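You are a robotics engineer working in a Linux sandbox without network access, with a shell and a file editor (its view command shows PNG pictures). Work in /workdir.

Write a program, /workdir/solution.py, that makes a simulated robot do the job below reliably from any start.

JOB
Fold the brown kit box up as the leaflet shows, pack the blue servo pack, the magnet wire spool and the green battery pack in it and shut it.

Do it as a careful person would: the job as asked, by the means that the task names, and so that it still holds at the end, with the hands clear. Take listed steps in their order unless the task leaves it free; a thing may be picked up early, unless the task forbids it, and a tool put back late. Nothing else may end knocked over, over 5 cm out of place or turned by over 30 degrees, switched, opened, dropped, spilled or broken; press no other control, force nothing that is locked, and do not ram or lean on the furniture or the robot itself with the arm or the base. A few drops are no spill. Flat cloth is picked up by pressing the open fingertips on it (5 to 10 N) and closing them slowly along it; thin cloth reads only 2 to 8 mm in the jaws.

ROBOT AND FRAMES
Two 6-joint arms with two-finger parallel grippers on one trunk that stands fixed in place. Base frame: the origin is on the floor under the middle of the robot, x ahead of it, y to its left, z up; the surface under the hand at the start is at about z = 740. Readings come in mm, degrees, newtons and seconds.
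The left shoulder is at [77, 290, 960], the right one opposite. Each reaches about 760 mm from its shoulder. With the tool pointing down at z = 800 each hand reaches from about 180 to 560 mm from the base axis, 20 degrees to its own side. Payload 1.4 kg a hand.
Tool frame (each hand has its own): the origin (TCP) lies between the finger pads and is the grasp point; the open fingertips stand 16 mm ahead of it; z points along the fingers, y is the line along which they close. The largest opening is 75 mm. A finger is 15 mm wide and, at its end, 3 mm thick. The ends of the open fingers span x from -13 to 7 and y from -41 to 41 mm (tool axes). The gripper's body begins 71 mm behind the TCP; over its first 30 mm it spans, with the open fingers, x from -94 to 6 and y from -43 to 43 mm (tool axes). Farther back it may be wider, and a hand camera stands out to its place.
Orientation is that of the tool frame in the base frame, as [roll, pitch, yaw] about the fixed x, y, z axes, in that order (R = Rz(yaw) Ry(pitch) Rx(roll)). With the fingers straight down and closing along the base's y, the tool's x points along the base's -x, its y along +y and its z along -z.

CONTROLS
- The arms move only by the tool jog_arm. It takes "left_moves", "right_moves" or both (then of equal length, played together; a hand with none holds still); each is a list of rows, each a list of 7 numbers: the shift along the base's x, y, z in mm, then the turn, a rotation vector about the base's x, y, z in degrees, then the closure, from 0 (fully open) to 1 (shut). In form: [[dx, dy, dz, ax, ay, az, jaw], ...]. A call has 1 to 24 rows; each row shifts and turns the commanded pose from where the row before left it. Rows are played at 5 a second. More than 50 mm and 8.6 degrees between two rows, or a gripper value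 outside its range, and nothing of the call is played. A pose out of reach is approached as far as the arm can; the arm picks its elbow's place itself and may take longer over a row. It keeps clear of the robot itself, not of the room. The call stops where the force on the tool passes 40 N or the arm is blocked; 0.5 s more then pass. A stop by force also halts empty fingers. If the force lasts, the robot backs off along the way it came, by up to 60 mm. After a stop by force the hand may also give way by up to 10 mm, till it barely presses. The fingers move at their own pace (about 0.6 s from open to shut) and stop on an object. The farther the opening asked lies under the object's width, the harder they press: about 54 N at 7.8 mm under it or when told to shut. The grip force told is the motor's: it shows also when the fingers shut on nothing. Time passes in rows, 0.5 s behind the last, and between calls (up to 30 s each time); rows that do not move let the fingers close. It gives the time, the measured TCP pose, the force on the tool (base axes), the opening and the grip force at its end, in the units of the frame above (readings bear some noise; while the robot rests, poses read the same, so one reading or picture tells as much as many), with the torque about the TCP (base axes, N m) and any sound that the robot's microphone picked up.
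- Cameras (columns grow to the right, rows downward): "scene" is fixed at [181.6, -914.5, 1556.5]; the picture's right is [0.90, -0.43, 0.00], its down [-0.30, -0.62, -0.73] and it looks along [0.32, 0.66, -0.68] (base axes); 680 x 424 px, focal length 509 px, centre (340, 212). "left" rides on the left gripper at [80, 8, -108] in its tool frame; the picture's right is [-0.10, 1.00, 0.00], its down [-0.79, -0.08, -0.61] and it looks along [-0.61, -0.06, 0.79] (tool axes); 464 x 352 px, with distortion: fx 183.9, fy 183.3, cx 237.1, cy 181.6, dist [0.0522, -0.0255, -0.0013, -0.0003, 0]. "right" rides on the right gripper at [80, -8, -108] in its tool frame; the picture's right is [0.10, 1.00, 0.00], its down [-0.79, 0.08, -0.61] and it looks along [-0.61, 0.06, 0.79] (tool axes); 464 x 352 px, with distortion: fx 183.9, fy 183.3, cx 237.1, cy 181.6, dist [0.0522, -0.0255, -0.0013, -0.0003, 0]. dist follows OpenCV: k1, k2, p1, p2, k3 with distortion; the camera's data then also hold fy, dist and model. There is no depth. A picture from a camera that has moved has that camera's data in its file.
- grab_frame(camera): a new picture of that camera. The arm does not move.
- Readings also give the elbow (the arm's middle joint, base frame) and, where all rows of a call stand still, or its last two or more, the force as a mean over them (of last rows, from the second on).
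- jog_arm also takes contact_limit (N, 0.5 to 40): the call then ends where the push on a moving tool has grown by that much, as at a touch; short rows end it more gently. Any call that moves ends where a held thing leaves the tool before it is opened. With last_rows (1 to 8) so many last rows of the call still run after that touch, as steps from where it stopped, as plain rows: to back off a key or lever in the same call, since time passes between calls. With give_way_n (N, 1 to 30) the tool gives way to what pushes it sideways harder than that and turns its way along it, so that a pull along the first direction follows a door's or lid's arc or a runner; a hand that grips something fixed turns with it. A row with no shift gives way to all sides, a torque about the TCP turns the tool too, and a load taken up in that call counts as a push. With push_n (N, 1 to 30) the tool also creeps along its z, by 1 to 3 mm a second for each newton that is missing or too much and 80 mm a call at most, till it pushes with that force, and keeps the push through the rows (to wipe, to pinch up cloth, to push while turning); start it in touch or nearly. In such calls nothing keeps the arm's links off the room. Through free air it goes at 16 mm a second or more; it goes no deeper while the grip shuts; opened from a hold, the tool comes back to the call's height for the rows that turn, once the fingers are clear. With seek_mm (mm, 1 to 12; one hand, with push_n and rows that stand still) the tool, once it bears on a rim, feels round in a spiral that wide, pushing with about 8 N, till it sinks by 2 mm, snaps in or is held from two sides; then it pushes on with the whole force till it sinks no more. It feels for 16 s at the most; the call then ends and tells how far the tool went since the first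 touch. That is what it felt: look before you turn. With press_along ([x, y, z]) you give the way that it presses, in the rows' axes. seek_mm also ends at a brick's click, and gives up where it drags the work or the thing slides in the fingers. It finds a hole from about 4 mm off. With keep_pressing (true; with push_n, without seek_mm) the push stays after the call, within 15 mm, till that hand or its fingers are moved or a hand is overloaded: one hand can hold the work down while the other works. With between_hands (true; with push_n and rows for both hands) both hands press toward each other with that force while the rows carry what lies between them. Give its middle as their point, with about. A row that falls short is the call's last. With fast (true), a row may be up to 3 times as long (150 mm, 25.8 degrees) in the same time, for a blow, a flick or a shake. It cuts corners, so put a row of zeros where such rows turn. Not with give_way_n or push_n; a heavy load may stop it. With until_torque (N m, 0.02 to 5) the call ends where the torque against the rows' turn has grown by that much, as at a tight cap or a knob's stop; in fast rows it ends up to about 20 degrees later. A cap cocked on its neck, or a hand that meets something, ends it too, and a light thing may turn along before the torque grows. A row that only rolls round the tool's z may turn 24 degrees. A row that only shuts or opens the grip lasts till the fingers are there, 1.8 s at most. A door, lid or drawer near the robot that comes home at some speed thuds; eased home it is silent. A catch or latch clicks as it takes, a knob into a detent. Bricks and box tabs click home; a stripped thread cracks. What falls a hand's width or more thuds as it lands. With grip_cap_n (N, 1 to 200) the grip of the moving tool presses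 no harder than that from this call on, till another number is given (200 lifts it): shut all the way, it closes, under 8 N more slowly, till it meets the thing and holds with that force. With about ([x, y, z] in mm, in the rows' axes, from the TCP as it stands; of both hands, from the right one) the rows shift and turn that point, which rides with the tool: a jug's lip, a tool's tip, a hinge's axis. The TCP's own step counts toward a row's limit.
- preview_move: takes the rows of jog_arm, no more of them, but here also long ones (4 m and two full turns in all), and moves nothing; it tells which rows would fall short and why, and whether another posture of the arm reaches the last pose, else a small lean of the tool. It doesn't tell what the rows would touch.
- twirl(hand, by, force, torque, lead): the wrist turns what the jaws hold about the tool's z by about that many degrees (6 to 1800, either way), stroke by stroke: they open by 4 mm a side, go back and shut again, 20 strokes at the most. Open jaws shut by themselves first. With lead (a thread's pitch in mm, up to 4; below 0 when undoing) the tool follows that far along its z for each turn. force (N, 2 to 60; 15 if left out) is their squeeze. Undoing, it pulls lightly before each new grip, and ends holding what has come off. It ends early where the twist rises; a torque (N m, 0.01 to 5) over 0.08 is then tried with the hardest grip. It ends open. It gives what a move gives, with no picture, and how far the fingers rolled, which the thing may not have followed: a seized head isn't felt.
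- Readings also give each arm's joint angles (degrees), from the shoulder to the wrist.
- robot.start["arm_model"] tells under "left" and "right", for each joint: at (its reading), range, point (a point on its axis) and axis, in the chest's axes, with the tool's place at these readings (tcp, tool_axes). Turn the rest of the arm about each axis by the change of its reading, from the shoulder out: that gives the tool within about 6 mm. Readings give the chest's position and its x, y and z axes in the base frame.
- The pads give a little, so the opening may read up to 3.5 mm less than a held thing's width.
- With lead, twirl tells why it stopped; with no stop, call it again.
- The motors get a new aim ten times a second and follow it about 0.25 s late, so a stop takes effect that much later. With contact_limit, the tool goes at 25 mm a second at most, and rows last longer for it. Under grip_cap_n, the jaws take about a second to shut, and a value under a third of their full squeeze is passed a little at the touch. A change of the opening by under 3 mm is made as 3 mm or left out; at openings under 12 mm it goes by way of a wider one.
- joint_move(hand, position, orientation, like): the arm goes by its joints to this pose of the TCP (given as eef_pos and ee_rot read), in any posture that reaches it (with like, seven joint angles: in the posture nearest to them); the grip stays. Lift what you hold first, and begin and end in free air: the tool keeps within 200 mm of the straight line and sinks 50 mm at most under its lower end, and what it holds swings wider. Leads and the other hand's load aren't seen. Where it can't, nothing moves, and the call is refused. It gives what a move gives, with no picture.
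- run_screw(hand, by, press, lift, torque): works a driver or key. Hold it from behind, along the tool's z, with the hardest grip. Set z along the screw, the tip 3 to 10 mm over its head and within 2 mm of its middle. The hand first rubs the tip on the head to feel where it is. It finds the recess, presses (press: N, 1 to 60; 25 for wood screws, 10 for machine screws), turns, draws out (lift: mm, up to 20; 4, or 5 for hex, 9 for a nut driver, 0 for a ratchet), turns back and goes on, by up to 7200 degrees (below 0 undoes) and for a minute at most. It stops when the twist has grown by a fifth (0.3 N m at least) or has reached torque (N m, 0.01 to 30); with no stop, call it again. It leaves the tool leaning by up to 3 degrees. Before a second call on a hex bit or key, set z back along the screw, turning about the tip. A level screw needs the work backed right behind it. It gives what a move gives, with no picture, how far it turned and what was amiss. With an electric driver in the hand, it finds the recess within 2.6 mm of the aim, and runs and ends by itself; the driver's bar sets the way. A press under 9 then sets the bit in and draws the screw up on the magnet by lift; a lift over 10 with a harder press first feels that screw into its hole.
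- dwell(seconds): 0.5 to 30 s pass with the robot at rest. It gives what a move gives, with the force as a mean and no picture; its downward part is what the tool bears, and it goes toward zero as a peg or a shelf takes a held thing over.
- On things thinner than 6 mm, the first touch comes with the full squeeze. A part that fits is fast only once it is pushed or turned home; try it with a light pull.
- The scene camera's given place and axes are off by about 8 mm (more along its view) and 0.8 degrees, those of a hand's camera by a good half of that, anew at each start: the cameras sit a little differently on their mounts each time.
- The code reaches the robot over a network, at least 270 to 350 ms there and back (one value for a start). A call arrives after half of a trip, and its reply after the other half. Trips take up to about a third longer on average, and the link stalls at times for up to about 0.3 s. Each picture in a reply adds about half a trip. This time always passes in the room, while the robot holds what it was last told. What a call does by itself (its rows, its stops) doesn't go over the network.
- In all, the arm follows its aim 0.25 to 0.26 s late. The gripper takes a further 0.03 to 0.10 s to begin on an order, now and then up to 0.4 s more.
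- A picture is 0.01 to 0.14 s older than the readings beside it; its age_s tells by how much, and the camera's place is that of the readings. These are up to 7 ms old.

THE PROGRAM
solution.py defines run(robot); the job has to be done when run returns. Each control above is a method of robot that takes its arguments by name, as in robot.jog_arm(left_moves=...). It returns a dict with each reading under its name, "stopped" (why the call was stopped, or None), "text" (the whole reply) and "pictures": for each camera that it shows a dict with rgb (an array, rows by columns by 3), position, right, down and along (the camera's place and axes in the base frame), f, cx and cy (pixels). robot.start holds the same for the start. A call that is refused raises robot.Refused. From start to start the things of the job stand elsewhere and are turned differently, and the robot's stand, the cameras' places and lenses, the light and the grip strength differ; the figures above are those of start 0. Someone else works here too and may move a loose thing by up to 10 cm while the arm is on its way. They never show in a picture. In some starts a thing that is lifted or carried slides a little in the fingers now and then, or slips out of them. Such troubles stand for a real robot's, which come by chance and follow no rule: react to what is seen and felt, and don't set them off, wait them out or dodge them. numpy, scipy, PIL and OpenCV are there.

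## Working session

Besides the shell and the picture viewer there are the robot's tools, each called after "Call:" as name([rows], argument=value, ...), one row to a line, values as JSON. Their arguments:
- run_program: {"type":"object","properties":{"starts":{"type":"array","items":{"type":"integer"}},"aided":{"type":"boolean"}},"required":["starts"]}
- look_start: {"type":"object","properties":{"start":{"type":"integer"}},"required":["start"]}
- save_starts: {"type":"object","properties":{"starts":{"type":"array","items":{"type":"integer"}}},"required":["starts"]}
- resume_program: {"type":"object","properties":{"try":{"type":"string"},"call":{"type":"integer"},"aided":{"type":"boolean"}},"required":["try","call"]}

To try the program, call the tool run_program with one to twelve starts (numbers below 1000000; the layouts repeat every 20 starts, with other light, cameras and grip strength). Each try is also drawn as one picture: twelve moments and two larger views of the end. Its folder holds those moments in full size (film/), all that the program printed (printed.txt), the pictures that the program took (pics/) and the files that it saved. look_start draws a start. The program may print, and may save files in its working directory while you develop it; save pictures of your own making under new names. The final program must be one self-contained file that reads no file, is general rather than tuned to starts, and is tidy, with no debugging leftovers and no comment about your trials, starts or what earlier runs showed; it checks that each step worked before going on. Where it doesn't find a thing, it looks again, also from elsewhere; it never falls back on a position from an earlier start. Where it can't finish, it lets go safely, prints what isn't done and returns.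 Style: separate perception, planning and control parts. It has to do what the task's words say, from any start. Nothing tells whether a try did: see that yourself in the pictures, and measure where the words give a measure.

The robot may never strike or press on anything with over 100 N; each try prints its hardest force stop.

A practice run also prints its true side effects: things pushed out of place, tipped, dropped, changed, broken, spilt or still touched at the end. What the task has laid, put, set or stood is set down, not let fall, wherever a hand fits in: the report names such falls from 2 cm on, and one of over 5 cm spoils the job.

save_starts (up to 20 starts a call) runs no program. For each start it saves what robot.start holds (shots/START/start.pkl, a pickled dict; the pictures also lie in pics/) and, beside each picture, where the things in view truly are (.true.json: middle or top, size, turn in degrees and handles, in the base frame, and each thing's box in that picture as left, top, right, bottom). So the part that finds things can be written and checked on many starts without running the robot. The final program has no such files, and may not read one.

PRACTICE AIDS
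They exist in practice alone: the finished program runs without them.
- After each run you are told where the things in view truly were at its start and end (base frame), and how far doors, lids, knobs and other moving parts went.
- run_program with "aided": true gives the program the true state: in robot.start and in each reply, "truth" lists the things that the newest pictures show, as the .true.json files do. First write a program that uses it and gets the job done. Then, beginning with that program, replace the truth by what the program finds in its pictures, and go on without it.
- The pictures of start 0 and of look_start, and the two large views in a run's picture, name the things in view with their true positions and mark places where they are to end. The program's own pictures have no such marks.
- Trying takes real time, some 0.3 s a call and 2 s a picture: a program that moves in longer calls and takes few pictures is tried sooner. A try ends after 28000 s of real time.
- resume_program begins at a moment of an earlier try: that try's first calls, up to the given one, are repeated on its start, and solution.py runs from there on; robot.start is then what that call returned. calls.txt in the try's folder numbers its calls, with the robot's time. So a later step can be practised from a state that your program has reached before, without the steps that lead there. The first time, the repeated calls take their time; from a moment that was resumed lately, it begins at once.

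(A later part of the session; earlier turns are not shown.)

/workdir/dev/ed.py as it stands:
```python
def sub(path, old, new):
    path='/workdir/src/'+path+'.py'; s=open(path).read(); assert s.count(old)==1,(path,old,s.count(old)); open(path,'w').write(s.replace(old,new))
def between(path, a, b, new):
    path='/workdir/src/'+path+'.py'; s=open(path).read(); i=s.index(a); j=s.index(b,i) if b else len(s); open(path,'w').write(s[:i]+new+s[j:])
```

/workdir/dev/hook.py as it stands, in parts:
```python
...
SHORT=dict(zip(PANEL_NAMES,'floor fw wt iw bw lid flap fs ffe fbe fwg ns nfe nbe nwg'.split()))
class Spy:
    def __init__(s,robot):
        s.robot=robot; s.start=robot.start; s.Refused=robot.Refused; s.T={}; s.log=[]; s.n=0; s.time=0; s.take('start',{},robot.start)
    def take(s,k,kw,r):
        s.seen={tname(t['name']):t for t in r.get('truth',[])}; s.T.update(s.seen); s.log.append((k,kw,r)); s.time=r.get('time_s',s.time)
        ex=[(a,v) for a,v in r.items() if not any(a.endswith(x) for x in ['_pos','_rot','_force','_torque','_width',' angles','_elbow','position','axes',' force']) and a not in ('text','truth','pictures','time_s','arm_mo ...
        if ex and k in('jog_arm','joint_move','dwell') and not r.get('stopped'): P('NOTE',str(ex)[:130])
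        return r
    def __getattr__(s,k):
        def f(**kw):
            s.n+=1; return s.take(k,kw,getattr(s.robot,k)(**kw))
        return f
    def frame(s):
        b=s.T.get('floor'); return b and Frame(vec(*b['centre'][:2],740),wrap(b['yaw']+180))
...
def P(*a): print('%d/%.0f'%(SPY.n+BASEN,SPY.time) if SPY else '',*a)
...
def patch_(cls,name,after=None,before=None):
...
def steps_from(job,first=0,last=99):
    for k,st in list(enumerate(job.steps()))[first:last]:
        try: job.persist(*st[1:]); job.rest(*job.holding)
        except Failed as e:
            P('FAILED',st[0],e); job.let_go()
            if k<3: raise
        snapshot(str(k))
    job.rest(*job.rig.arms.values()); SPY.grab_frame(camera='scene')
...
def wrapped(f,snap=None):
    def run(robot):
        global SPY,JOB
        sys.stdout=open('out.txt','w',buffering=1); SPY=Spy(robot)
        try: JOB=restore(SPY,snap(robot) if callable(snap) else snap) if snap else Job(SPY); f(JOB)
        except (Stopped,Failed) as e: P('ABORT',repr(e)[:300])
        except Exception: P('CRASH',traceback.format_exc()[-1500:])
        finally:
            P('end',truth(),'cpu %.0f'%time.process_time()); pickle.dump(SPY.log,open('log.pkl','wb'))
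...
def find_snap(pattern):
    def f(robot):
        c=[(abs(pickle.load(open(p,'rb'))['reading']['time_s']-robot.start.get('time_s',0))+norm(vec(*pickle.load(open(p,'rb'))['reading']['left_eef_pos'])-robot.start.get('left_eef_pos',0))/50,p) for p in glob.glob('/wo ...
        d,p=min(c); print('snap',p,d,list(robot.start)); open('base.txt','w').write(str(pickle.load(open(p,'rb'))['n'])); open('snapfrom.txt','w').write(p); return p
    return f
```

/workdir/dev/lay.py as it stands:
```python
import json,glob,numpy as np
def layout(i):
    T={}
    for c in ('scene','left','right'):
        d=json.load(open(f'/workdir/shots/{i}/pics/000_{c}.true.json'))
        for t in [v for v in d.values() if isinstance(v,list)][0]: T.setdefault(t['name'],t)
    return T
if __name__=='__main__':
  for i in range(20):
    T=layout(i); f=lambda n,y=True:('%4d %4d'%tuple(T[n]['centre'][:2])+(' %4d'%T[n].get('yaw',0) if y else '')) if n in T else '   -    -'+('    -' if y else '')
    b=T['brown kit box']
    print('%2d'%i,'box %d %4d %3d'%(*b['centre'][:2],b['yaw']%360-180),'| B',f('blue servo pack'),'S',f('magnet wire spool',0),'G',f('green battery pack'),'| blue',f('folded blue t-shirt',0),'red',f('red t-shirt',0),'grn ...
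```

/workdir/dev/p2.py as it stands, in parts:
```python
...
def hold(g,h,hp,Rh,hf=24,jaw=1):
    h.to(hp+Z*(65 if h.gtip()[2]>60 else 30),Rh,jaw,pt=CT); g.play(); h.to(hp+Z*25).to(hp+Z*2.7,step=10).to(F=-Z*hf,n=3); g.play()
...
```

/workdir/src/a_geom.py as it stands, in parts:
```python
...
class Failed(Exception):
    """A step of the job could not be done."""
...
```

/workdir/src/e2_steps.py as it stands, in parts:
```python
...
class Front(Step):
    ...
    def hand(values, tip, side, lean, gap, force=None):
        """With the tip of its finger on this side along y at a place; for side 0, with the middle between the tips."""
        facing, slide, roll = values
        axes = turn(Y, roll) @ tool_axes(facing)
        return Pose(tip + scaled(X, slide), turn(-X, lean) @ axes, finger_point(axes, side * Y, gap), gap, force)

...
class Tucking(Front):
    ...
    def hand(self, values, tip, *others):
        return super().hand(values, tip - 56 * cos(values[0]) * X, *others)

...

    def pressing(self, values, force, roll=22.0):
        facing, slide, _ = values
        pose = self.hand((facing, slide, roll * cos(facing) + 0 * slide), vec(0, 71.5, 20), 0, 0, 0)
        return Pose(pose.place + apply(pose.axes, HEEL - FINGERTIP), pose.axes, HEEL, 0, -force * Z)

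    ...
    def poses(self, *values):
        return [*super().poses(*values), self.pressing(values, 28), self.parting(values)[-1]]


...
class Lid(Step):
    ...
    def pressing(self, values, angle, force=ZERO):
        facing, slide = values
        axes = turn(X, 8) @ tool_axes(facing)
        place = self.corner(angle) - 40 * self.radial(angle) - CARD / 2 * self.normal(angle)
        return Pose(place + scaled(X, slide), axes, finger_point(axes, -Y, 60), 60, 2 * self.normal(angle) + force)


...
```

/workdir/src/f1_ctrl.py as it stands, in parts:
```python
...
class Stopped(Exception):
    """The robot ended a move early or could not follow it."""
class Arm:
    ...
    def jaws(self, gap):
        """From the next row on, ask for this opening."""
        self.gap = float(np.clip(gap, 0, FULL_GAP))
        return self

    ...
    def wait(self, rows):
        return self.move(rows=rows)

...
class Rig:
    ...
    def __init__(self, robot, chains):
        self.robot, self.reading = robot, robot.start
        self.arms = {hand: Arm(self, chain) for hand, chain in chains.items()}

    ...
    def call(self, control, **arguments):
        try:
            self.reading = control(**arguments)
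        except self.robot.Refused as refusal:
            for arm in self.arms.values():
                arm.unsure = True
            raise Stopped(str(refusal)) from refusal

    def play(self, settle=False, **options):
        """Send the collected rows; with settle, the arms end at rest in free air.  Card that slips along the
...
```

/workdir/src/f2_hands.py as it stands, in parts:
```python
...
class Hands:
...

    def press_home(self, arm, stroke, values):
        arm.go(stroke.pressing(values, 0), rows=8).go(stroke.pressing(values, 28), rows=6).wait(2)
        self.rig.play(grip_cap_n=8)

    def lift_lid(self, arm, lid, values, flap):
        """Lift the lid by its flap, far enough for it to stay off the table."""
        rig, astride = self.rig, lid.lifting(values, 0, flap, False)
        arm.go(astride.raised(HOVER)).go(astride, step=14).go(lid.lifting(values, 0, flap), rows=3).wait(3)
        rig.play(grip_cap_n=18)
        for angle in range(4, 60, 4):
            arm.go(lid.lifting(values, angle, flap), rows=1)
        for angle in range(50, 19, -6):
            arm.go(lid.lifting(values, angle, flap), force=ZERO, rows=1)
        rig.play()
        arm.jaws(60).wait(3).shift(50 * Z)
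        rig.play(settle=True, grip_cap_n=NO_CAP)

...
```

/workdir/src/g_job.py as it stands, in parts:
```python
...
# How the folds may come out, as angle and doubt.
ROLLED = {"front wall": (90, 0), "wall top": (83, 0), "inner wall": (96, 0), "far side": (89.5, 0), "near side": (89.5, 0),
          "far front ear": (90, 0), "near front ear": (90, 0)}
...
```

```bash
cd /workdir; grep -n "" runs/070_start12/out.txt | tail -14 | cut -c1-250; cat src/d5_watch.py
```

```text
51:232/540    press 18 tip [-70.  72.  24.] heel [51. 74. 49.] roll 26 G9
52:233/542     l g[62. 72. 54.] e[-14.   2.  -7.] F[ 3.  0. 24.] w9/0 nfe=90 iw=118 fw=90 wt=61 ffe=90
53:233/542    press 26 tip [-72.  72.  23.] heel [49. 74. 47.] roll 27 G9
54:234/543     l g[62. 72. 54.] e[-16.   2. -12.] F[-0. -0. 29.] w9/0 nfe=90 iw=112 fw=90 wt=68 ffe=90
55:234/543    press 32 tip [-74.  73.  19.] heel [47. 74. 42.] roll 27 G12
56:235/545 NOTE [('heard', 'click, click')]
57:235/545     l g[62. 72. 54.] e[-16.   2. -14.] F[ 0. -0. 28.] w14/14 nfe=90 fw=90 iw=93 wt=88 ffe=90
58:235/545    eased tip [-75.  73.  18.] heel [47. 74. 40.] roll 27 G0
59:236/549     l g[-56.  82.  95.] e[-4. -0.  3.] F[ 1. -0. -2.] w70/70 wt=87 nfe=90 fw=89 iw=92
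60:237/549  see l m0.99/108 NONE T(353,63,-16) fw 45/89(18) wt 35/87(16) iw 60/92(16) ffe 88(8) nfe 88/90(8)
61:239/553  see l m0.97/57 NONE T(353,63,-16) fw 45/89(18) wt 35/87(16) iw 60/92(16) ffe 88/90(8) nfe 88/90(8)
62:241/557  see l m0.96/66 (343,58,-17) z-1 T(353,63,-16) fw 90/89(0) wt 83/87(0) iw 96/92(0) ffe 90/90(0) nfe 90/90(0)
63:243/563 == snapshot 3
64:245/566 end nfe=90 wt=87 fw=89 iw=92 cpu 17


# =====================================================================================================
# Perception: what is known of the work place
# =====================================================================================================

class Watch:
    """Keeps the box's frame and folds, the clutter and the parts' places (of packed ones: in the box frame) up to
    date from pictures."""

    def __init__(self, robot):
        self.robot = robot
        self.cameras = {hand: HandCamera(hand, robot.start) for hand in HANDS}
        self.chains = {hand: camera.chain for hand, camera in self.cameras.items()}
        self.palettes, self.latest, self.places, self.packed = {}, {}, {}, {}
        self.frame, self.drift, self.clutter = BASE, 0.0, []
        self.angles, self.doubts = np.zeros((2, len(PANELS)))
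        self.other_cases = []

    def grab(self, camera):
        return Picture(self.robot.grab_frame(camera=camera)["pictures"][camera])

    def angle(self, panel):
        return self.angles[PANEL_NAMES.index(panel)]

    def sure_of(self, panels):
        return (self.doubts[panel_numbers(*panels)] < KNOWN).all()

    def expect(self, case, *other_cases):
        """The box is handled.  Each case tells how its folds may come out, as {panel: (angle, doubt)}; with no
        doubt, a fold is locked.  The next picture that can tell them apart decides."""
        self.angles, self.doubts = self.folds(case)
        self.other_cases, self.drift = other_cases, max(self.drift, 8)

    def folds(self, case):
        angles, doubts = self.angles.copy(), self.doubts.copy()
        for number, fold in zip(panel_numbers(*case), case.values()):
            angles[number], doubts[number] = fold
        return angles, doubts

    def disturb(self, panel, doubt):
        number = PANEL_NAMES.index(panel)
        if self.doubts[number] or not self.angles[number]:
            self.doubts[number] = max(doubt, self.doubts[number])

    def loose_panels(self):
        return [name for name in PANEL_NAMES if not self.sure_of([name])]

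    def place_of(self, part):
        return self.frame.carrying(self.packed[part]) if part in self.packed else self.places.get(part)

    def note_part(self, part, place):
        self.places.pop(part, None)
        self.packed.pop(part, None)
        if place and part.fits_at(self.frame.relative(place)):
            self.packed[part] = self.frame.relative(place)
        elif place:
            self.places[part] = place

    def slabs(self, box=True, without=None):
        parts = [Slab(patch(self.place_of(part).to_base(part.outline()[0]), 4), part.size[2] + CARD)
                 for part in PARTS if part is not without and (part in self.places or part in self.packed and box)]
        return self.clutter + parts + (box_slabs(self.frame, self.angles) if box else [])

    def guess_frame(self, pictures):
        """A first frame for the flat blank, from a picture of the scene camera."""
        picture = pictures[-1].tint(Palette.learn(pictures))
        eye = picture.eye.from_base(Frame(vec(380, 30, TABLE_Z), 0.0))
        seen = BoxFit(picture, Sighting(eye, pose_play(eye, 60, 17, 6, 0.6), self.angles, self.doubts)).solve(6000)
        spin = picture.eye.axes @ seen.eye.axes.T
        ray = spin @ -seen.eye.place
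        return Frame(picture.eye.place + ray * (TABLE_Z - picture.eye.place[2]) / ray[2], heading(spin @ X)), seen.good

    def survey(self, scene, pictures):
        """Measure the arms and map the table from each hand's pictures; tells whether that came out well."""
        frame, found = self.guess_frame(scene)
        views = {self.cameras[hand]: [] for hand in pictures}
        for camera, seen in views.items():
            self.palettes[camera.hand] = Palette.learn(pictures[camera.hand])
            for picture in pictures[camera.hand]:
                self.latest[camera.hand] = picture.tint(self.palettes[camera.hand])
                eye = picture.eye.from_base(frame)
                play = pose_play(eye, *((15, 1.5) if found else (60, 15)), 10, 4, eye.place + 60 * Z)
                seen.append((picture, BoxFit(picture, Sighting(eye, play, self.angles, self.doubts)).solve(2500 if found else 8000)))
            if sum(sighting.good for _, sighting in seen) < 3:
                return False
        self.frame, misfit = calibrate(frame, views)
        eyes = [(picture, sighting.eye.to_base(self.frame)) for seen in views.values() for picture, sighting in seen if sighting.good]
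        for part in PARTS:
            place, fit = max((find_part(picture, eye, part) for picture, eye in eyes), key=lambda find: find[1])
            if fit > PART_FOUND:
                self.places[part] = place
        self.clutter = [find_clutter(eyes, self.frame, self.places.values())]
        return misfit < 1.5

    def box_fit(self, picture, eye, drift, case):
        eye = eye.from_base(self.frame)
        return BoxFit(picture, Sighting(eye, pose_play(eye, drift, drift / 3, 3.5, 0.8), *self.folds(case)))

    def foresee(self, hand, position, axes):
        """What a picture from this pose of the hand would leave in doubt."""
        fit = self.box_fit(self.latest[hand], self.cameras[hand].mount.on(position, axes), max(self.drift, 8), {})
        return fit.sighting(fit.start, foreseen=True)

    def sight(self, picture, eye, case):
        """The box in a picture: near its last place or, if it shows much better so, farther off."""
        seen = self.box_fit(picture, eye, self.drift + 2, case).solve(600 + int(40 * self.drift))
        if seen.match < 0.8:
            moved = self.box_fit(picture, eye, 55, case).solve(5000)
            if moved.match > 0.75 and moved.support > 1.3 * seen.support + 8:
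                return moved
        return seen

    def see_box(self, hand):
        """Look for the box with a hand's camera.  Gives the box's frame as that arm has to take it for work
        under its fingers, or None if the picture doesn't tell."""
        camera = self.cameras[hand]
        picture = self.latest[hand] = self.grab(hand).tint(self.palettes[hand])
        seen, *rivals = sorted((self.sight(picture, camera.eye(picture), case) for case in ({}, *self.other_cases)),
                               key=lambda sighting: -sighting.evidence)
        if any(seen.evidence - rival.evidence < 4 and np.abs(seen.angles - rival.angles).max() > 25 for rival in rivals):
            return None
        (position, axes), (own_position, own_axes) = camera.tool(picture), seen.eye.carrier(camera.mount)
        spin = axes @ own_axes.T
        spot = (position + axes @ FINGERTIP) * vec(1, 1, 0) + TABLE_Z * Z
        own_spot = own_position + spin.T @ (spot - position)
        if not seen.good or seen.doubt_at(own_spot) > 4:
            return None
        yaw = heading(spin @ X)
        self.frame = Frame((position - spin @ own_position) * vec(1, 1, 0) + TABLE_Z * Z, yaw)
        self.angles, self.doubts, self.other_cases = seen.angles, np.where(seen.doubts > 0, np.maximum(seen.doubts, 2), 0), []
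        self.drift = min(self.drift, seen.doubt_at(ZERO))
        return Frame(spot - turn(Z, yaw) @ own_spot, yaw)

    def see_parts(self, hand, parts):
        """Look for parts with a hand's camera; gives those that it shows well."""
        picture = self.latest[hand] = self.grab(hand).tint(self.palettes[hand])
        eye = self.cameras[hand].eye(picture)
        finds = {part: find_part(picture, eye, part) for part in parts}
        found = {part: place for part, (place, fit) in finds.items() if fit > PART_FOUND and norm(place.origin - eye.place) < 480}
        for part, place in found.items():
            self.note_part(part, place)
        return found
```

View /workdir/runs/070_start12/film.png

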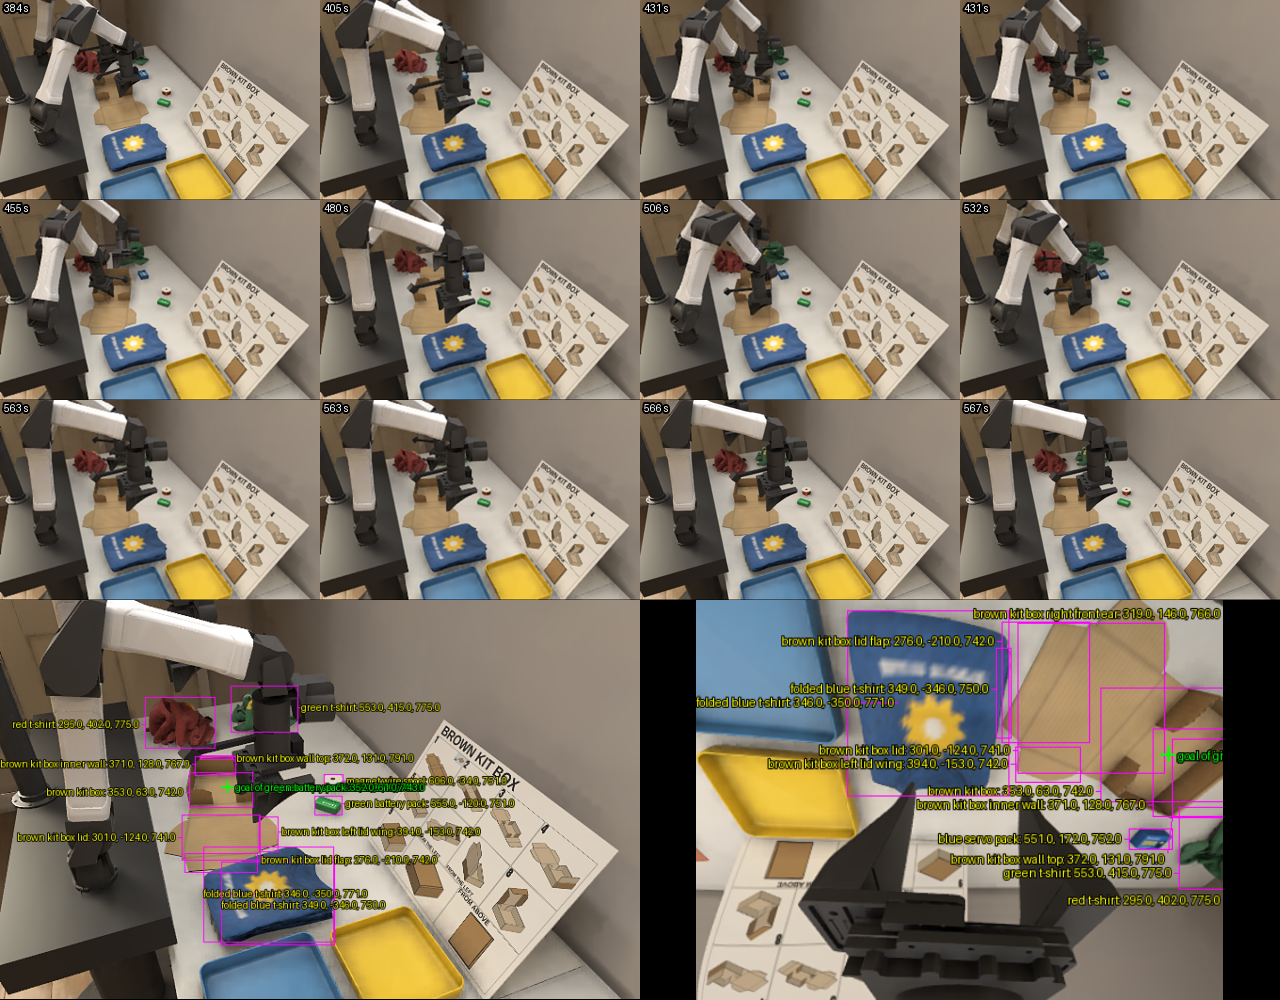

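```bash
cd /workdir; cat > /tmp/e.py <<'EOF'
exec(open('dev/ed.py').read())
between('f2_hands','    def press_home(self','    def lift_lid(self','''    def press_home(self, arm, stroke, values):
        """Bear down on the ridge with the hand's heel.  The tabs click home as the jaws ease their hold."""
        rig = self.rig
        arm.go(stroke.pressing(values, 0), rows=8)
        for force in (32, 34, 34):
            clicks = rig.clicks
            arm.go(stroke.pressing(values, force), rows=9).wait(3)
            rig.play(grip_cap_n=8)
            arm.jaws(14).wait(3)
            rig.play()
            if rig.clicks > clicks:
                return
            arm.go(stroke.pressing(values, 8), rows=4).wait(2)

''')
sub('f1_ctrl',"        self.robot, self.reading = robot, robot.start\n","        self.robot, self.reading, self.clicks = robot, robot.start, 0\n")
sub('f1_ctrl',"""            raise Stopped(str(refusal)) from refusal
""","""            raise Stopped(str(refusal)) from refusal
        self.clicks += str(self.reading.get("heard")).count("click")
""")
sub('e2_steps',"tip - 56 * cos(values[0]) * X","tip - 52 * cos(values[0]) * X")
sub('e2_steps',"""    def pressing(self, values, force, roll=22.0):
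        facing, slide, _ = values
        pose = self.hand((facing, slide, roll * cos(facing) + 0 * slide), vec(0, 71.5, 20), 0, 0, 0)""","""    def pressing(self, values, force):
        facing, slide, roll = values
        pose = self.hand((facing, slide, 22 * cos(facing) + 0 * roll), vec(0, 71.5, 20), 0, 0, 0)""")
sub('e2_steps',"self.pressing(values, 28)","self.pressing(values, 32)")
sub('g_job','"wall top": (83, 0), "inner wall": (96, 0)','"wall top": (86, 0), "inner wall": (93, 0)')
EOF
python /tmp/e.py; cat > solution.py <<'EOF'
exec(open('/workdir/dev/hook.py').read())
VERBOSE={'press_home','shut_lid','lift_lid','raise_lid','pick_up','set_down'}
WATCHED=['front wall','wall top','inner wall','back wall','lid','flap','far wing','near wing','far back ear','near back ear']
def main(job):
    steps_from(job)
run=wrapped(main)
EOF
cat dev/dry.py; (timeout 280 python dev/dry.py "[12,16,19]" > /tmp/d1.txt 2>&1 & timeout 280 python dev/dry.py "[9,15,3]" > /tmp/d2.txt 2>&1; wait); cat /tmp/d1.txt /tmp/d2.txt | cut -c1-260
```

```text
"""dry run of solution.py on an ideal fake robot with a crude renderer: catches exceptions, and shows the plans"""
import sys,pickle,os,numpy as np
sys.path.insert(0,'/workdir/dev')
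from lay import layout
G={}; exec(open('/workdir/solution.py').read(),G); globals().update({k:v for k,v in G.items() if k[0]!='_'})
class Fake:
    class Refused(Exception): pass
    def __init__(s,i):
        s.start=pickle.load(open(f'/workdir/shots/{i}/start.pkl','rb')); s.r={k:v for k,v in s.start.items() if k not in('arm_model','pictures')}; s.r['stopped']=None; s.r['time_s']=0
    def jog_arm(s,left_moves=None,right_moves=None,**kw):
        for h,m in (('left',left_moves),('right',right_moves)):
            for row in m or []:
                assert np.isfinite(row).all() and norm(row[:3])<=50 and norm(row[3:6])<=8.6 and 0<=row[6]<=1
                p,a=read_pose(s.r,h); s.r[h+'_eef_pos']=list(p+row[:3]); s.r[h+'_ee_rot']=list(Rotation.from_matrix(turn(row[3:6])@a).as_euler('xyz',degrees=True)); s.r[h+'_gripper_width']=max(75*(1-row[6]),WIDTH[0])
        s.r['time_s']+=.2*len(left_moves or right_moves)+.9
        return dict(s.r)
    def joint_move(s,hand,position,orientation): s.r[hand+'_eef_pos']=position; s.r[hand+'_ee_rot']=orientation; return dict(s.r)
    def grab_frame(s,camera): s.r['time_s']+=.6; return dict(pictures={camera:s.start['pictures'][camera]})
    def dwell(s,seconds): return dict(s.r)
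WIDTH=[2]
def fake_survey(w,scene,pictures):
    T=layout(I); b=T['brown kit box']; w.frame=Frame(vec(*b['centre'][:2],740),wrap(b['yaw']+180))
    w.places={p:Frame(vec(*T[p.name]['centre'][:2],740),T[p.name].get('yaw',0)) for p in PARTS}
    rx,ry=RED[I]; x,y=CELLS[...,0],CELLS[...,1]
    w.clutter=[Slab((x<rx-155)|(np.hypot(x-rx,y-ry)<100)|(np.hypot(x-rx-258,y-ry-13)<105)|((y<ry-657)&(x>rx-62)),CLUTTER_HEIGHT)]
    for h in HANDS: w.latest[h]=pictures[h][0].tint(Palette.learn(pictures[h]))
    return True
def fake_see(w,hand):
    if w.other_cases: w.angles,w.doubts=w.folds(w.other_cases[-1]); w.other_cases=[]
    for k in np.flatnonzero(w.doubts>KNOWN): w.angles[k]+=FIX.get(PANEL_NAMES[k],0)*(w.angles[k]>20)
    w.doubts=np.minimum(w.doubts,2); w.drift=2; return w.frame
FIX={'far side':3,'near side':3,'far wing':3,'near wing':3,**{e.panel:1 for e in EARS}}
RED={0:(295,352),1:(295,301),2:(345,402),3:(295,352),4:(295,301),5:(345,352),6:(345,301),7:(295,301),8:(295,402),9:(395,401),10:(395,302),11:(345,402),12:(295,402),13:(395,402),14:(295,452),15:(345,352),16:(345,452),17:(345,402),18:(295,251),19:(345,452)}
Watch.survey=fake_survey; Watch.see_box=fake_see; Watch.see_parts=lambda w,h,ps:{p:w.place_of(p) for p in ps}
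_pu=Hands.pick_up
def pu(h,arm,part,pose,span):
    WIDTH[0]=span; r=_pu(h,arm,part,pose,span); WIDTH[0]=2; return r
Hands.pick_up=pu
_tf=Hands.tuck_front
def tf(*a):
    WIDTH[0]=8; r=_tf(*a); WIDTH[0]=2; return r
Hands.tuck_front=tf
os.makedirs('/tmp/dry',exist_ok=True); so=sys.stdout
for I in eval(sys.argv[1]) if sys.argv[1:] else [15]:
    os.makedirs('/tmp/dry/%d'%I,exist_ok=True); os.chdir('/tmp/dry/%d'%I); G['run'](Fake(I)); sys.stdout=so
    L=open('out.txt').read().splitlines(); print(I,' | '.join(re.sub(r'station \S+ -> | \d+s$','',l.split(' ',1)[1]) for l in L if any(k in l for k in('station','ABORT','STOP','FAILED','end ',)) or (' room ' in l and float(l.split(' room ')[1].split()[0])<8))+'  t='+L[-1].split()[0])
    if any('CRASH' in l for l in L): print('\n'.join(L[-7:])); break
12 (364,74,-0) 9>17 | (348,58,-16) -14>14 | (378,93,-7) -12>23 | (301,50,24) 8>24 | PRESS_DOWN  l 16 28 1 5 6 22 room 7 | (331,-74,5) -5>24 | PICK_UP blue servo pack l [0, 0] -2 -0 -1 0 3 -1 room 7 44 | SET_DOWN  l [0, 0] -2 -0 -1 0 3 -1 room 7 | end  cpu 40  
16 (335,109,2) 9>17 | (396,103,-14) -59>15 | (333,144,6) -9>23 | (304,96,17) 2>18 | PRESS_DOWN  l 16 -6 -4 25 -2 24 room 3 | (331,-74,5) -34>24 | end  cpu 77  t=378/1051
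19 (335,109,2) -51>20 | (396,103,-14) -59>15 | (333,144,6) -9>23 | (304,96,17) 2>18 | PRESS_DOWN  l 16 -6 -4 25 -2 24 room 3 | (331,-74,5) -34>24 | PICK_UP blue servo pack l [180, 0] -10 -1 -2 -0 2 -1 room 7 44 | SET_DOWN  l [180, 0] -10 -1 -2 -0 2 -1 room 7 |
9 (403,83,-9) -5>23 | (404,86,18) 5>16 | (359,65,5) -46>24 | (436,45,-13) -37>8 | (387,91,2) -19>23 | (448,133,-14) 9>20 | (355,52,-1) -26>20 | (331,-74,5) -38>24 | PICK_UP blue servo pack l [0, 0] -2 -0 -1 0 3 -1 room 7 44 | SET_DOWN  l [0, 0] -2 -0 -1 0 3 -1
15 (383,12,-18) -60>20 | (421,52,-19) -4>23 | (292,8,1) 9>23 | (331,-74,5) -2>24 | PICK_UP blue servo pack l [0, 0] -2 -0 -1 0 3 -1 room 7 44 | SET_DOWN  l [0, 0] -2 -0 -1 0 3 -1 room 7 | end  cpu 98  t=375/1026
3 (356,30,2) -16>24 | (338,3,-20) -22>24 | (420,39,-16) -17>23 | (331,-74,5) -59>24 | PICK_UP blue servo pack l [180, 0] 5 -1 1 0 3 -2 room 7 44 | SET_DOWN  l [180, 0] 5 -1 1 0 3 -2 room 7 | end  cpu 131  t=363/974
```

```bash
cd /workdir; python - <<'EOF'
s=open('dev/hook.py').read()
s=s.replace("            s.n+=1; return s.take(","            if s.time>TIME_UP: raise TimeUp()\n            s.n+=1; return s.take(")
s=s.replace("class Spy:","TIME_UP=1400\nclass TimeUp(BaseException): pass\nclass Spy:")
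s=s.replace("except (Stopped,Failed) as e: P('ABORT'","except (Stopped,Failed,TimeUp) as e: P('ABORT'")
s+='''
NT={}
def lim(n,k):
    def f(*a):
        NT[n]=NT.get(n,0)+1
        if NT[n]>k: raise Failed('enough')
    patch_(Hands,n,None,f)
'''
open('dev/hook.py','w').write(s)
EOF
cat > solution.py <<'EOF'
exec(open('/workdir/dev/hook.py').read())
VERBOSE={'press_home','shut_lid','lift_lid','raise_lid','pick_up','set_down'}
WATCHED=['front wall','wall top','inner wall','back wall','lid','flap','far wing','near wing','far back ear','near back ear']
lim('tuck_front',2); lim('shut_lid',2); lim('lift_lid',2); lim('raise_lid',2); lim('pick_up',8)
def main(job):
    steps_from(job,3)
run=wrapped(main,find_snap('070_start*/snap_h.pkl'))
EOF
python -c "
exec(open('solution.py').read()); print('ok', run)"
```

```text
ok <function wrapped.<locals>.run at 0x7f09f9341f80>
```

Call:
resume_program(try="070_start12", call=202, aided=true)

```text
start 12: the program ran to its end; ended at 1300 s after 345 calls; force stops 0; side effects: none; picture: runs/071_start12/film.png
truly, at the start (base frame, mm): brown kit box middle [298.0, 78.0, 741.0], turned -145.0 degrees; blue servo pack middle [551.0, 172.0, 752.0], turned 88.0 degrees; brown kit box inside top [299.0, 77.0, 743.0], turned -145.0 degrees; magnet wire spool middle [535.0, 24.0, 751.0], turned -67.0 degrees; green battery pack middle [553.0, -116.0, 751.0], turned 123.0 degrees; brown kit box right back ear middle [266.0, -65.0, 741.0], turned to 0.0 degrees (shut 90.0, open 0.0); brown kit box right lid wing middle [330.0, -139.0, 741.0], turned to 0.0 degrees (shut 90.0, open 0.0); brown kit box right side middle [209.0, 16.0, 741.0], turned to -0.0 degrees (shut 90.0, open 0.0); brown kit box back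 wall middle [355.0, -3.0, 741.0], turned to -0.0 degrees (shut 90.0, open 0.0); brown kit box lid middle [409.0, -80.0, 741.0], turned to 0.0 degrees (shut 90.0, open 0.0); brown kit box front wall middle [241.0, 160.0, 741.0], turned to -0.0 degrees (shut 90.0, open 0.0); brown kit box wall top middle [225.0, 183.0, 741.0], turned to -0.0 degrees (shut 90.0, open 0.0); brown kit box left front ear middle [329.0, 223.0, 741.0], turned to -0.0 degrees (shut 90.0, open 0.0); brown kit box inner wall middle [209.0, 205.0, 741.0], turned to 0.0 degrees (shut 90.0, open 0.0); brown kit box left side middle [387.0, 140.0, 741.0], turned to -0.0 degrees (shut 90.0, open 0.0); brown kit box right front ear middle [151.0, 99.0, 741.0], turned to -0.0 degrees (shut 90.0, open 0.0)
truly, at the end (base frame, mm): brown kit box middle [296.0, -26.0, 741.0], turned -178.0 degrees; blue servo pack middle [268.0, -47.0, 755.0], turned -1.0 degrees; brown kit box inside top [296.0, -27.0, 743.0], turned -178.0 degrees; magnet wire spool middle [259.0, -1.0, 754.0], turned 15.0 degrees; green battery pack middle [329.0, -25.0, 754.0], turned 100.0 degrees; folded blue t-shirt middle [346.0, -350.0, 771.0], turned -89.0 degrees; red t-shirt middle [295.0, 402.0, 775.0], its own corners (two of the hem, then the upper outer ends) [[249.0, 396.0, 743.0], [290.0, 389.0, 741.0], [341.0, 333.0, 741.0], [275.0, 504.0, 741.0]], the middle of its top edge [348.0, 416.0, 747.0], 20% lying open; brown kit box lid flap middle [301.0, -184.0, 897.0], turned to 50.8 degrees (shut 90.0, open 0.0); folded blue t-shirt middle [349.0, -346.0, 750.0], turned -91.0 degrees; brown kit box lid middle [300.0, -171.0, 814.0], turned to 62.6 degrees (shut 90.0, open 0.0); brown kit box left lid wing middle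 [377.0, -153.0, 823.0], turned to 95.6 degrees (shut 90.0, open 0.0); brown kit box right lid wing middle [223.0, -157.0, 823.0], turned to 97.2 degrees (shut 90.0, open 0.0); brown kit box back wall middle [299.0, -125.0, 745.0], turned to 8.3 degrees (shut 90.0, open 0.0); brown kit box left back ear middle [355.0, -97.0, 766.0], turned to 84.8 degrees (shut 90.0, open 0.0); blue tray middle [279.0, -570.0, 757.0], turned -90.0 degrees; brown kit box right back ear middle [241.0, -100.0, 766.0], turned to 86.0 degrees (shut 90.0, open 0.0)
truly, parts that move: brown kit box right back ear turns from 90 (shut) to 0 (open) degrees: 0 at the start, 0 to 118.3 on the way, 86 at the end; brown kit box right lid wing turns from 90 (shut) to 0 (open) degrees: 0 at the start, 0 to 171.8 on the way, 97.2 at the end; brown kit box right side turns from 90 (shut) to 0 (open) degrees: -0 at the start, -0 to 89.1 on the way, 89 at the end; brown kit box back wall turns from 90 (shut) to 0 (open) degrees: -0 at the start, -0.5 to 90.6 on the way, 8.3 at the end; brown kit box lid turns from 90 (shut) to 0 (open) degrees: 0 at the start, -2.3 to 117.3 on the way, 62.6 at the end; brown kit box front wall turns from 90 (shut) to 0 (open) degrees: -0 at the start, -0 to 90.6 on the way, 89.4 at the end; brown kit box wall top turns from 90 (shut) to 0 (open) degrees: -0 at the start, -0.4 to 88 on the way, 87.1 at the end; brown kit box left front ear turns from 90 (shut) to 0 (open) degrees: -0 at the start, -0 to 98.1 on the way, 89.6 at the end
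```

```bash
cd /workdir; python dev/lv.py 71 12 0 900 v | cut -c1-260
```

```text
snap /workdir/runs/070_start12/snap_h.pkl 0.3028284271247578 ['stopped', 'text', 'time_s', 'left_eef_pos', 'left_ee_rot', 'left_contact_force', 'left_ft_torque', 'left_gr
205 PRESS_DOWN  r -180 -2 -1 1 -1 -0 r24 |l wt 6/1(5) iw 65/65(6)
208 TUCK_FRONT  l 0 -0 -0 r24
229 PRESS_HOME  l 0 -0 -0 r24
230 l g[66 71 54] e[-14 3 -12] F[2 0 29] w9/0 iw=117 fw=90 wt=63
231 NOTE [('heard', 'click, click')]
231 l g[66 71 54] e[-14 2 -14] F[1 0 29] w14/14 fw=90 iw=93 wt=87 |l m0.98/105 NONET(353,55,-17) fw 45/89(18) wt 35/87(16) iw 60/92(16) ffe 88(8) nfe 88/90(8) |l m0.97/77
241 == snapshot 3
241 station (345,53,-18) -> (355,78,-1) -3>24 2s
244 TOW  l ['far side', (90.0), 180] -0 0 r24
250 P flap r 0 -0 0 r24 <12 12 15> |r flap 1/0(10) |r flap 2/0(5) |r flap 2/0(4) |r flap 0/0(4)
263 P flap r 0 1 0 r24 <12 12 14> |r flap 3/1(9) |r flap 3/1(5) |r flap 3/1(4) |r flap 1/1(4)
276 P flap r 0 -1 2 r24 <12 12 8> |r flap 2/0(9) |r flap 2/0(5) |r flap 2/0(4)
287 P flap r 0 -3 4 r24 <12 17 12 n2> |r flap 15/18(6) |r flap 16/18(4) |r flap 16/18
299 P flap r 0 -5 3 r24 <28 33 26 n2> |r flap 23/26(4) |r flap 23/26
309 P flap r 0 -17 6 r24 <29 39 27 n2> |r flap 28/32(4)
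317 P flap r 0 -19 10 r24 <31 40 28 n2> |r flap 30/33
325 P flap r 0 -14 16 r23 <31 40 28 n2> |r flap 32/34
333 P flap r 0 -7 20 r22 <32 40 29 n2> |r flap 38/41
342 P near wing l 0 -7 10 r24 <12 12 11> |l nwg -0/0(7) |l nwg 2/0(5) |l nwg 1/0(4)
353 P near wing l 0 -5 9 r24 <12 16 13 n2> |l nwg 22/25(6) |l nwg 25/25
365 P near wing l 0 -6 9 r24 <28 28 27> |l nwg 54/56
372 P near wing l 0 -5 10 r24 <40 40 39> |l nwg 112/97 |l nwg 112/97
381 P far wing l 180 12 7 r19 <12 12 15> |l fwg 22/26(5) nwg 112/97 |l fwg 23/26 nwg 111/97 |l nwg 111/97
390 P far wing l 180 13 6 r19 <28 28 28> |l flap 40/33 fwg 56/58 nwg 111/97 |l flap 40/33 nwg 111/97
397 P far wing l 180 12 8 r19 <42 42 42> |l flap 40/31 fwg 100/98 nwg 111/97
404 == snapshot 4
404 station (317,229,11) -> (281,37,24) -31>24 2s
406 TOW  l ['far side', (90.0), 180] -0 0 r24
412 PRESS_DOWN  l 16 22 8 13 11 14 r4 |r flap 38/31 nwg 111/97
415 LIFT_LID  r 0 -0 r24 38
416 r g[-0 -285 11] e[2 -2 15] F[-1 -1 4] w14/0 flap=35 iw=92 fw=89 wt=88 fbe=83 fwg=98 nwg=97
417 r g[-0 -267 76] e[6 8 12] F[-0 1 1] w2/0 flap=69 iw=92 fw=89 wt=88 lid=3 fbe=83 fwg=98 nwg=97
418 r g[-0 -267 126] e[4 1 -3] F[0 0 -3] w60/60 iw=92 fw=89 wt=88 flap=41 fbe=83 bw=6 nbe=84 |r bw 5/6 |r flap 32/41 nwg 110/97
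421 LIFT_LID  r 0 -0 r24 32
422 r g[-0 -286 10] e[-7 17 14] F[-1 2 8] w3/0 flap=83 iw=92 fw=89 wt=88 lid=-2 fwg=97 fbe=83 nwg=97
423 r g[-0 -269 75] e[-4 11 9] F[0 3 -0] w2/0 flap=68 iw=92 fw=89 wt=88 lid=3 fbe=84 fwg=97 nwg=97
424 r g[-0 -269 125] e[3 0 -1] F[-0 -1 -3] w60/60 iw=92 fw=89 wt=88 flap=43 fbe=84 bw=10 nwg=97 |r bw 7/10 lid 7/-0 flap 34/43 nwg 109/97 |r lid 8/-0 flap 34/43 nwg 109/9
427 RAISE_LID  r 0 -10 r19 14
428 r g[-10 -41 159] e[13 -7 -3] F[-5 -3 -0] w75/75 flap=43 iw=92 fw=89 wt=88 lid=18 nwg=97 fbe=90 bw=90 fwg=97
429 r g[-10 -246 162] e[8 -6 -2] F[-6 3 -2] w75/75 flap=43 iw=92 fw=89 wt=88 fbe=85 lid=4 nwg=97 bw=38 |r m0.67/83 (276,55,20)T(291,43,23) bw 34/38 lid 7/4(4) flap 34/43 
436 station (285,52,22) -> (295,4,21) 1>23 1s
441 TOW  l ['far side', (90.0), 180] -0 0 r24 |l flap 34/43
444 == snapshot 5
446 parts l blue (545,160,-92) T(551,172,88) magn (598,-62,-89) T(606,-34,-57) gree - T(555,-120,129)
446 PICK_UP blue servo pack l [0, 180] 31 -0 1 -0 1 3 r17 44
447 l g[1 0 4] e[3 -2 -1] F[0 1 2] w68/68 flap=43 nwg=97 lid=4 fbe=85 fwg=97 iw=92 fw=89
448 l g[1 0 4] e[3 -0 -1] F[0 -1 4] w43/0 flap=43 nwg=97 lid=4 fbe=85 fwg=97 iw=92 fw=89
449 l g[1 0 24] e[2 -4 -6] F[-0 -0 -4] w43/0 flap=43 nwg=97 lid=4 fbe=85 fwg=97 iw=92 fw=89 |l m0.58/47 NONET(309,5,23)  |l flap 34/43
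453 SET_DOWN  l [0, 180] 31 -0 1 -0 1 3 r17
454 l g[-1 1 4] e[-2 1 1] F[1 0 3] w43/53 nbe=86 bw=35 fbe=85 iw=92 fw=89 wt=87 lid=4
455 l g[-1 1 82] e[-1 1 3] F[-2 2 -1] w53/53 nbe=86 bw=35 wt=87 fbe=85 iw=92 fw=89 nwg=97 lid=3
456 parts l blue (-35,-31,1)in T(-25,-28,2)
456 == snapshot 6
460 parts r magn (604,-40,-2) T(606,-34,-57) gree (550,-129,-52) T(555,-120,129)
460 PICK_UP magnet wire spool r [0, 0] 30 1 108 0 -2 4 r23 48
461 NOTE [('right hand out of reach, approached as far as the arm can', 'row 3 (row 3: the arm is stretched; short by 5.0 mm and 0.0 degree
461 r g[-0 1 5] e[-9 21 66] F[3 -5 0] w72/72 fwg=97 fbe=85 lid=3 bw=35 flap=43 wt=87 fw=89 nbe=86 iw=92
462 NOTE [('right hand out of reach, approached as far as the arm can', 'row 4 (row 4: the arm is stretched; short by 30.0 mm and 0.0 degre
462 STOP ('the right hand fell short: row 4 (row 4: the arm is stretched; short by 30.0 mm and 0.0 degrees)',)
462 LETGO
467 parts r magn (604,-43,3) T(606,-34,-57) gree (549,-131,-55) T(555,-120,129)
467 PICK_UP magnet wire spool r [0, 0] 30 1 24 -0 -2 8 r20 48
468 r g[1 0 4] e[6 -11 5] F[0 -0 2] w72/72 fwg=97 fbe=85 lid=3 bw=35 flap=43 wt=87 fw=89 iw=92 nbe=86
469 r g[1 0 4] e[6 -10 5] F[0 0 4] w46/0 fwg=97 fbe=85 lid=3 bw=35 flap=43 wt=87 fw=89 iw=92 nbe=86
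470 r g[1 0 24] e[3 -12 -4] F[-5 -2 -2] w46/0 fwg=97 fbe=85 lid=3 bw=35 flap=43 wt=87 fw=89 iw=92 nbe=86
472 SET_DOWN  r [0, 0] 30 1 24 -0 -2 8 r20
473 r g[1 -2 4] e[4 18 9] F[1 2 8] w46/57 iw=92 fw=89 wt=87 nbe=86 bw=35 fbe=85
474 r g[1 -2 82] e[-6 15 -15] F[0 -0 -3] w57/57 wt=87 iw=92 fw=89 nbe=86 bw=35 fbe=85
475 parts r magn - T(-35,18,16)
475 == snapshot 7
477 parts r gree (546,-128,-53) T(555,-120,129)
477 PICK_UP green battery pack r [180, 0] 1 -0 -1 -0 1 2 r13 32
478 r g[4 -0 4] e[1 -14 0] F[-0 4 9] w57/56 fwg=97 fbe=85 lid=3 flap=43 bw=35 nwg=97 nbe=86
479 r g[4 -0 4] e[2 -4 -1] F[0 -3 4] w32/0 fwg=97 fbe=85 lid=3 bw=35 flap=43 nwg=97 nbe=86
480 r g[4 -0 24] e[1 -7 -9] F[-2 -4 -1] w32/0 fwg=97 fbe=85 lid=3 flap=43 bw=35 nwg=97 nbe=86
482 SET_DOWN  r [180, 0] 1 -0 -1 -0 1 2 r13
483 r g[-4 1 4] e[-9 8 -3] F[2 -0 7] w32/41 fbe=85 iw=92 fw=89 wt=87 bw=35 nbe=86 lid=3
484 r g[-4 1 82] e[-11 7 -18] F[0 -0 -2] w42/41 fbe=85 wt=87 iw=92 fw=89 bw=35 nbe=86 fwg=97
485 parts r gree (31,-1,-89)in T(32,-3,93)
485 == snapshot 8
487 SHUT_LID  r 0 -13 r24 39 39
489 r g[-13 -7 128] e[-1 -4 5] F[1 -2 19] w74/72 flap=41 lid=20 nwg=97 fwg=97 wt=87 bw=90 nbe=90 iw=92 fw=89
490 r g[-13 51 155] e[-2 -13 14] F[1 -5 25] w73/70 flap=46 lid=12 nwg=97 fwg=97 bw=91 nbe=90 wt=87 fbe=90 iw=92
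491 r g[-13 62 135] e[-2 -4 16] F[-1 -2 20] w72/70 flap=50 lid=22 nwg=97 fwg=97 wt=87 bw=90 nbe=90 iw=92 fw=89
493 r g[-13 66 110] e[-4 -21 -9] F[3 0 10] w66/65 lid=22 nwg=97 flap=72 fwg=97 bw=90 nbe=90 wt=87 fbe=90 iw=92 fw=89
494 r g[-13 65 89] e[-5 -18 -2] F[-0 -2 10] w60/60 lid=30 nwg=97 flap=74 fwg=97 wt=87 bw=90 nbe=90 iw=92 fw=89
495 r g[-13 63 76] e[-6 -33 -3] F[-2 -5 8] w56/55 lid=58 nwg=97 flap=77 fwg=97 nbe=88 bw=71 wt=87 fbe=88 iw=92 fw=89
497 r g[-13 62 68] e[-6 -39 4] F[1 -2 8] w52/51 lid=58 nwg=97 flap=84 nbe=89 bw=68 fwg=97 fbe=88 wt=87 iw=92 fw=89
498 r g[-13 61 66] e[-7 -44 9] F[4 5 16] w47/47 lid=58 nwg=97 flap=83 nbe=88 bw=67 fwg=97 fbe=88 wt=87 iw=92
499 r g[-13 62 64] e[-8 -56 11] F[4 1 19] w47/45 lid=65 nwg=97 flap=83 nbe=87 bw=55 fwg=97 fbe=88 wt=87 iw=92
500 r g[-13 25 52] e[-15 -44 3] F[2 -3 24] w62/60 lid=109 nwg=107 nbe=113 flap=76 fbe=120 fwg=104 wt=87 iw=92
501 r g[-13 25 52] e[-15 -44 2] F[0 -5 26] w62/60 lid=109 nwg=107 nbe=113 flap=76 fbe=120 fwg=104 wt=87 iw=92
503 r g[-13 25 134] e[-7 -8 -30] F[0 -1 -2] w59/60 lid=73 flap=54 nwg=97 nbe=86 fwg=98 bw=25 fbe=85 wt=87 |r m0.71/98 NONET(280,121,14) bw 50/25(12) lid 45/73(12) flap 52
510 station (273,115,12) -> (279,-37,2) -43>24 0s |l flap 50(6)
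513 TOW  l ['far side', (90.0), 180] -0 0 r24 |l flap 50(6) fwg 99/90 |r flap 53/51(4) fwg 99/90
520 SHUT_LID  r 0 -9 r24 77 53
521 r g[-9 -7 128] e[-4 8 26] F[-2 -7 18] w72/72 flap=52 lid=86 nwg=97 fwg=90 nbe=102 fbe=101 wt=87 bw=25
522 r g[-9 51 148] e[-4 10 40] F[-1 -4 21] w68/67 flap=52 lid=86 nwg=97 fwg=91 nbe=105 fbe=110 wt=87 bw=25
523 r g[-9 60 128] e[-4 11 43] F[-1 -5 24] w68/67 flap=58 lid=87 nwg=98 fwg=92 nbe=110 wt=87 fbe=120 bw=25 iw=92
524 r g[-9 64 107] e[-9 -15 -14] F[-4 -5 0] w62/63 flap=51 lid=99 nwg=114 nbe=116 fwg=112 bw=17 fbe=119 wt=87 iw=92
525 r g[-9 65 89] e[-8 -24 -10] F[-2 -6 2] w59/60 lid=98 flap=51 nwg=112 nbe=118 fwg=111 bw=18 fbe=120 wt=87 iw=92
526 r g[-9 63 76] e[-8 -26 -4] F[-3 -6 2] w56/55 lid=98 flap=61 nwg=113 nbe=118 fwg=111 bw=19 fbe=121 wt=87 iw=92
527 r g[-9 62 68] e[-8 -29 -0] F[-3 -6 3] w50/51 lid=100 flap=66 nwg=116 nbe=118 bw=18 fwg=111 fbe=125 wt=87 iw=92
528 r g[-9 61 66] e[-7 -32 -9] F[3 3 3] w48/47 lid=114 nwg=123 flap=66 nbe=118 bw=5 fwg=112 fbe=134 wt=87 iw=92
529 r g[-9 62 64] e[-8 -37 -8] F[3 3 5] w46/45 lid=117 nwg=122 flap=63 nbe=118 fwg=112 fbe=132 wt=87 iw=92
530 r g[-9 24 52] e[-10 -46 10] F[2 -2 22] w62/60 lid=113 nwg=114 flap=59 nbe=118 fwg=111 fbe=122 wt=87 iw=92
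531 r g[-9 24 52] e[-10 -46 10] F[-0 -4 22] w62/60 lid=113 nwg=114 flap=59 nbe=118 fwg=111 fbe=122 wt=87 iw=92
533 r g[-9 24 134] e[-7 -7 -16] F[-0 -2 -2] w59/60 flap=51 lid=74 nwg=97 fwg=98 nbe=86 bw=27 fbe=85 wt=87 |r bw 29/27 lid 71/74 flap 49/51(4)
534 station (292,89,-2) -> (279,-37,2) -37>24 0s
537 TOW  l ['far side', (90.0), 180] -0 0 r24 |l bw 27/8 lid 70/63 |r m0.62/84 (285,-27,1)T(296,-26,2) bw 25/8
544 FAILED shutting the lid enough
544 LETGO
545 == snapshot 9
547 end flap=51 lid=63 fwg=96 nwg=97 bw=8 fbe=85 nbe=86 cpu 72
```

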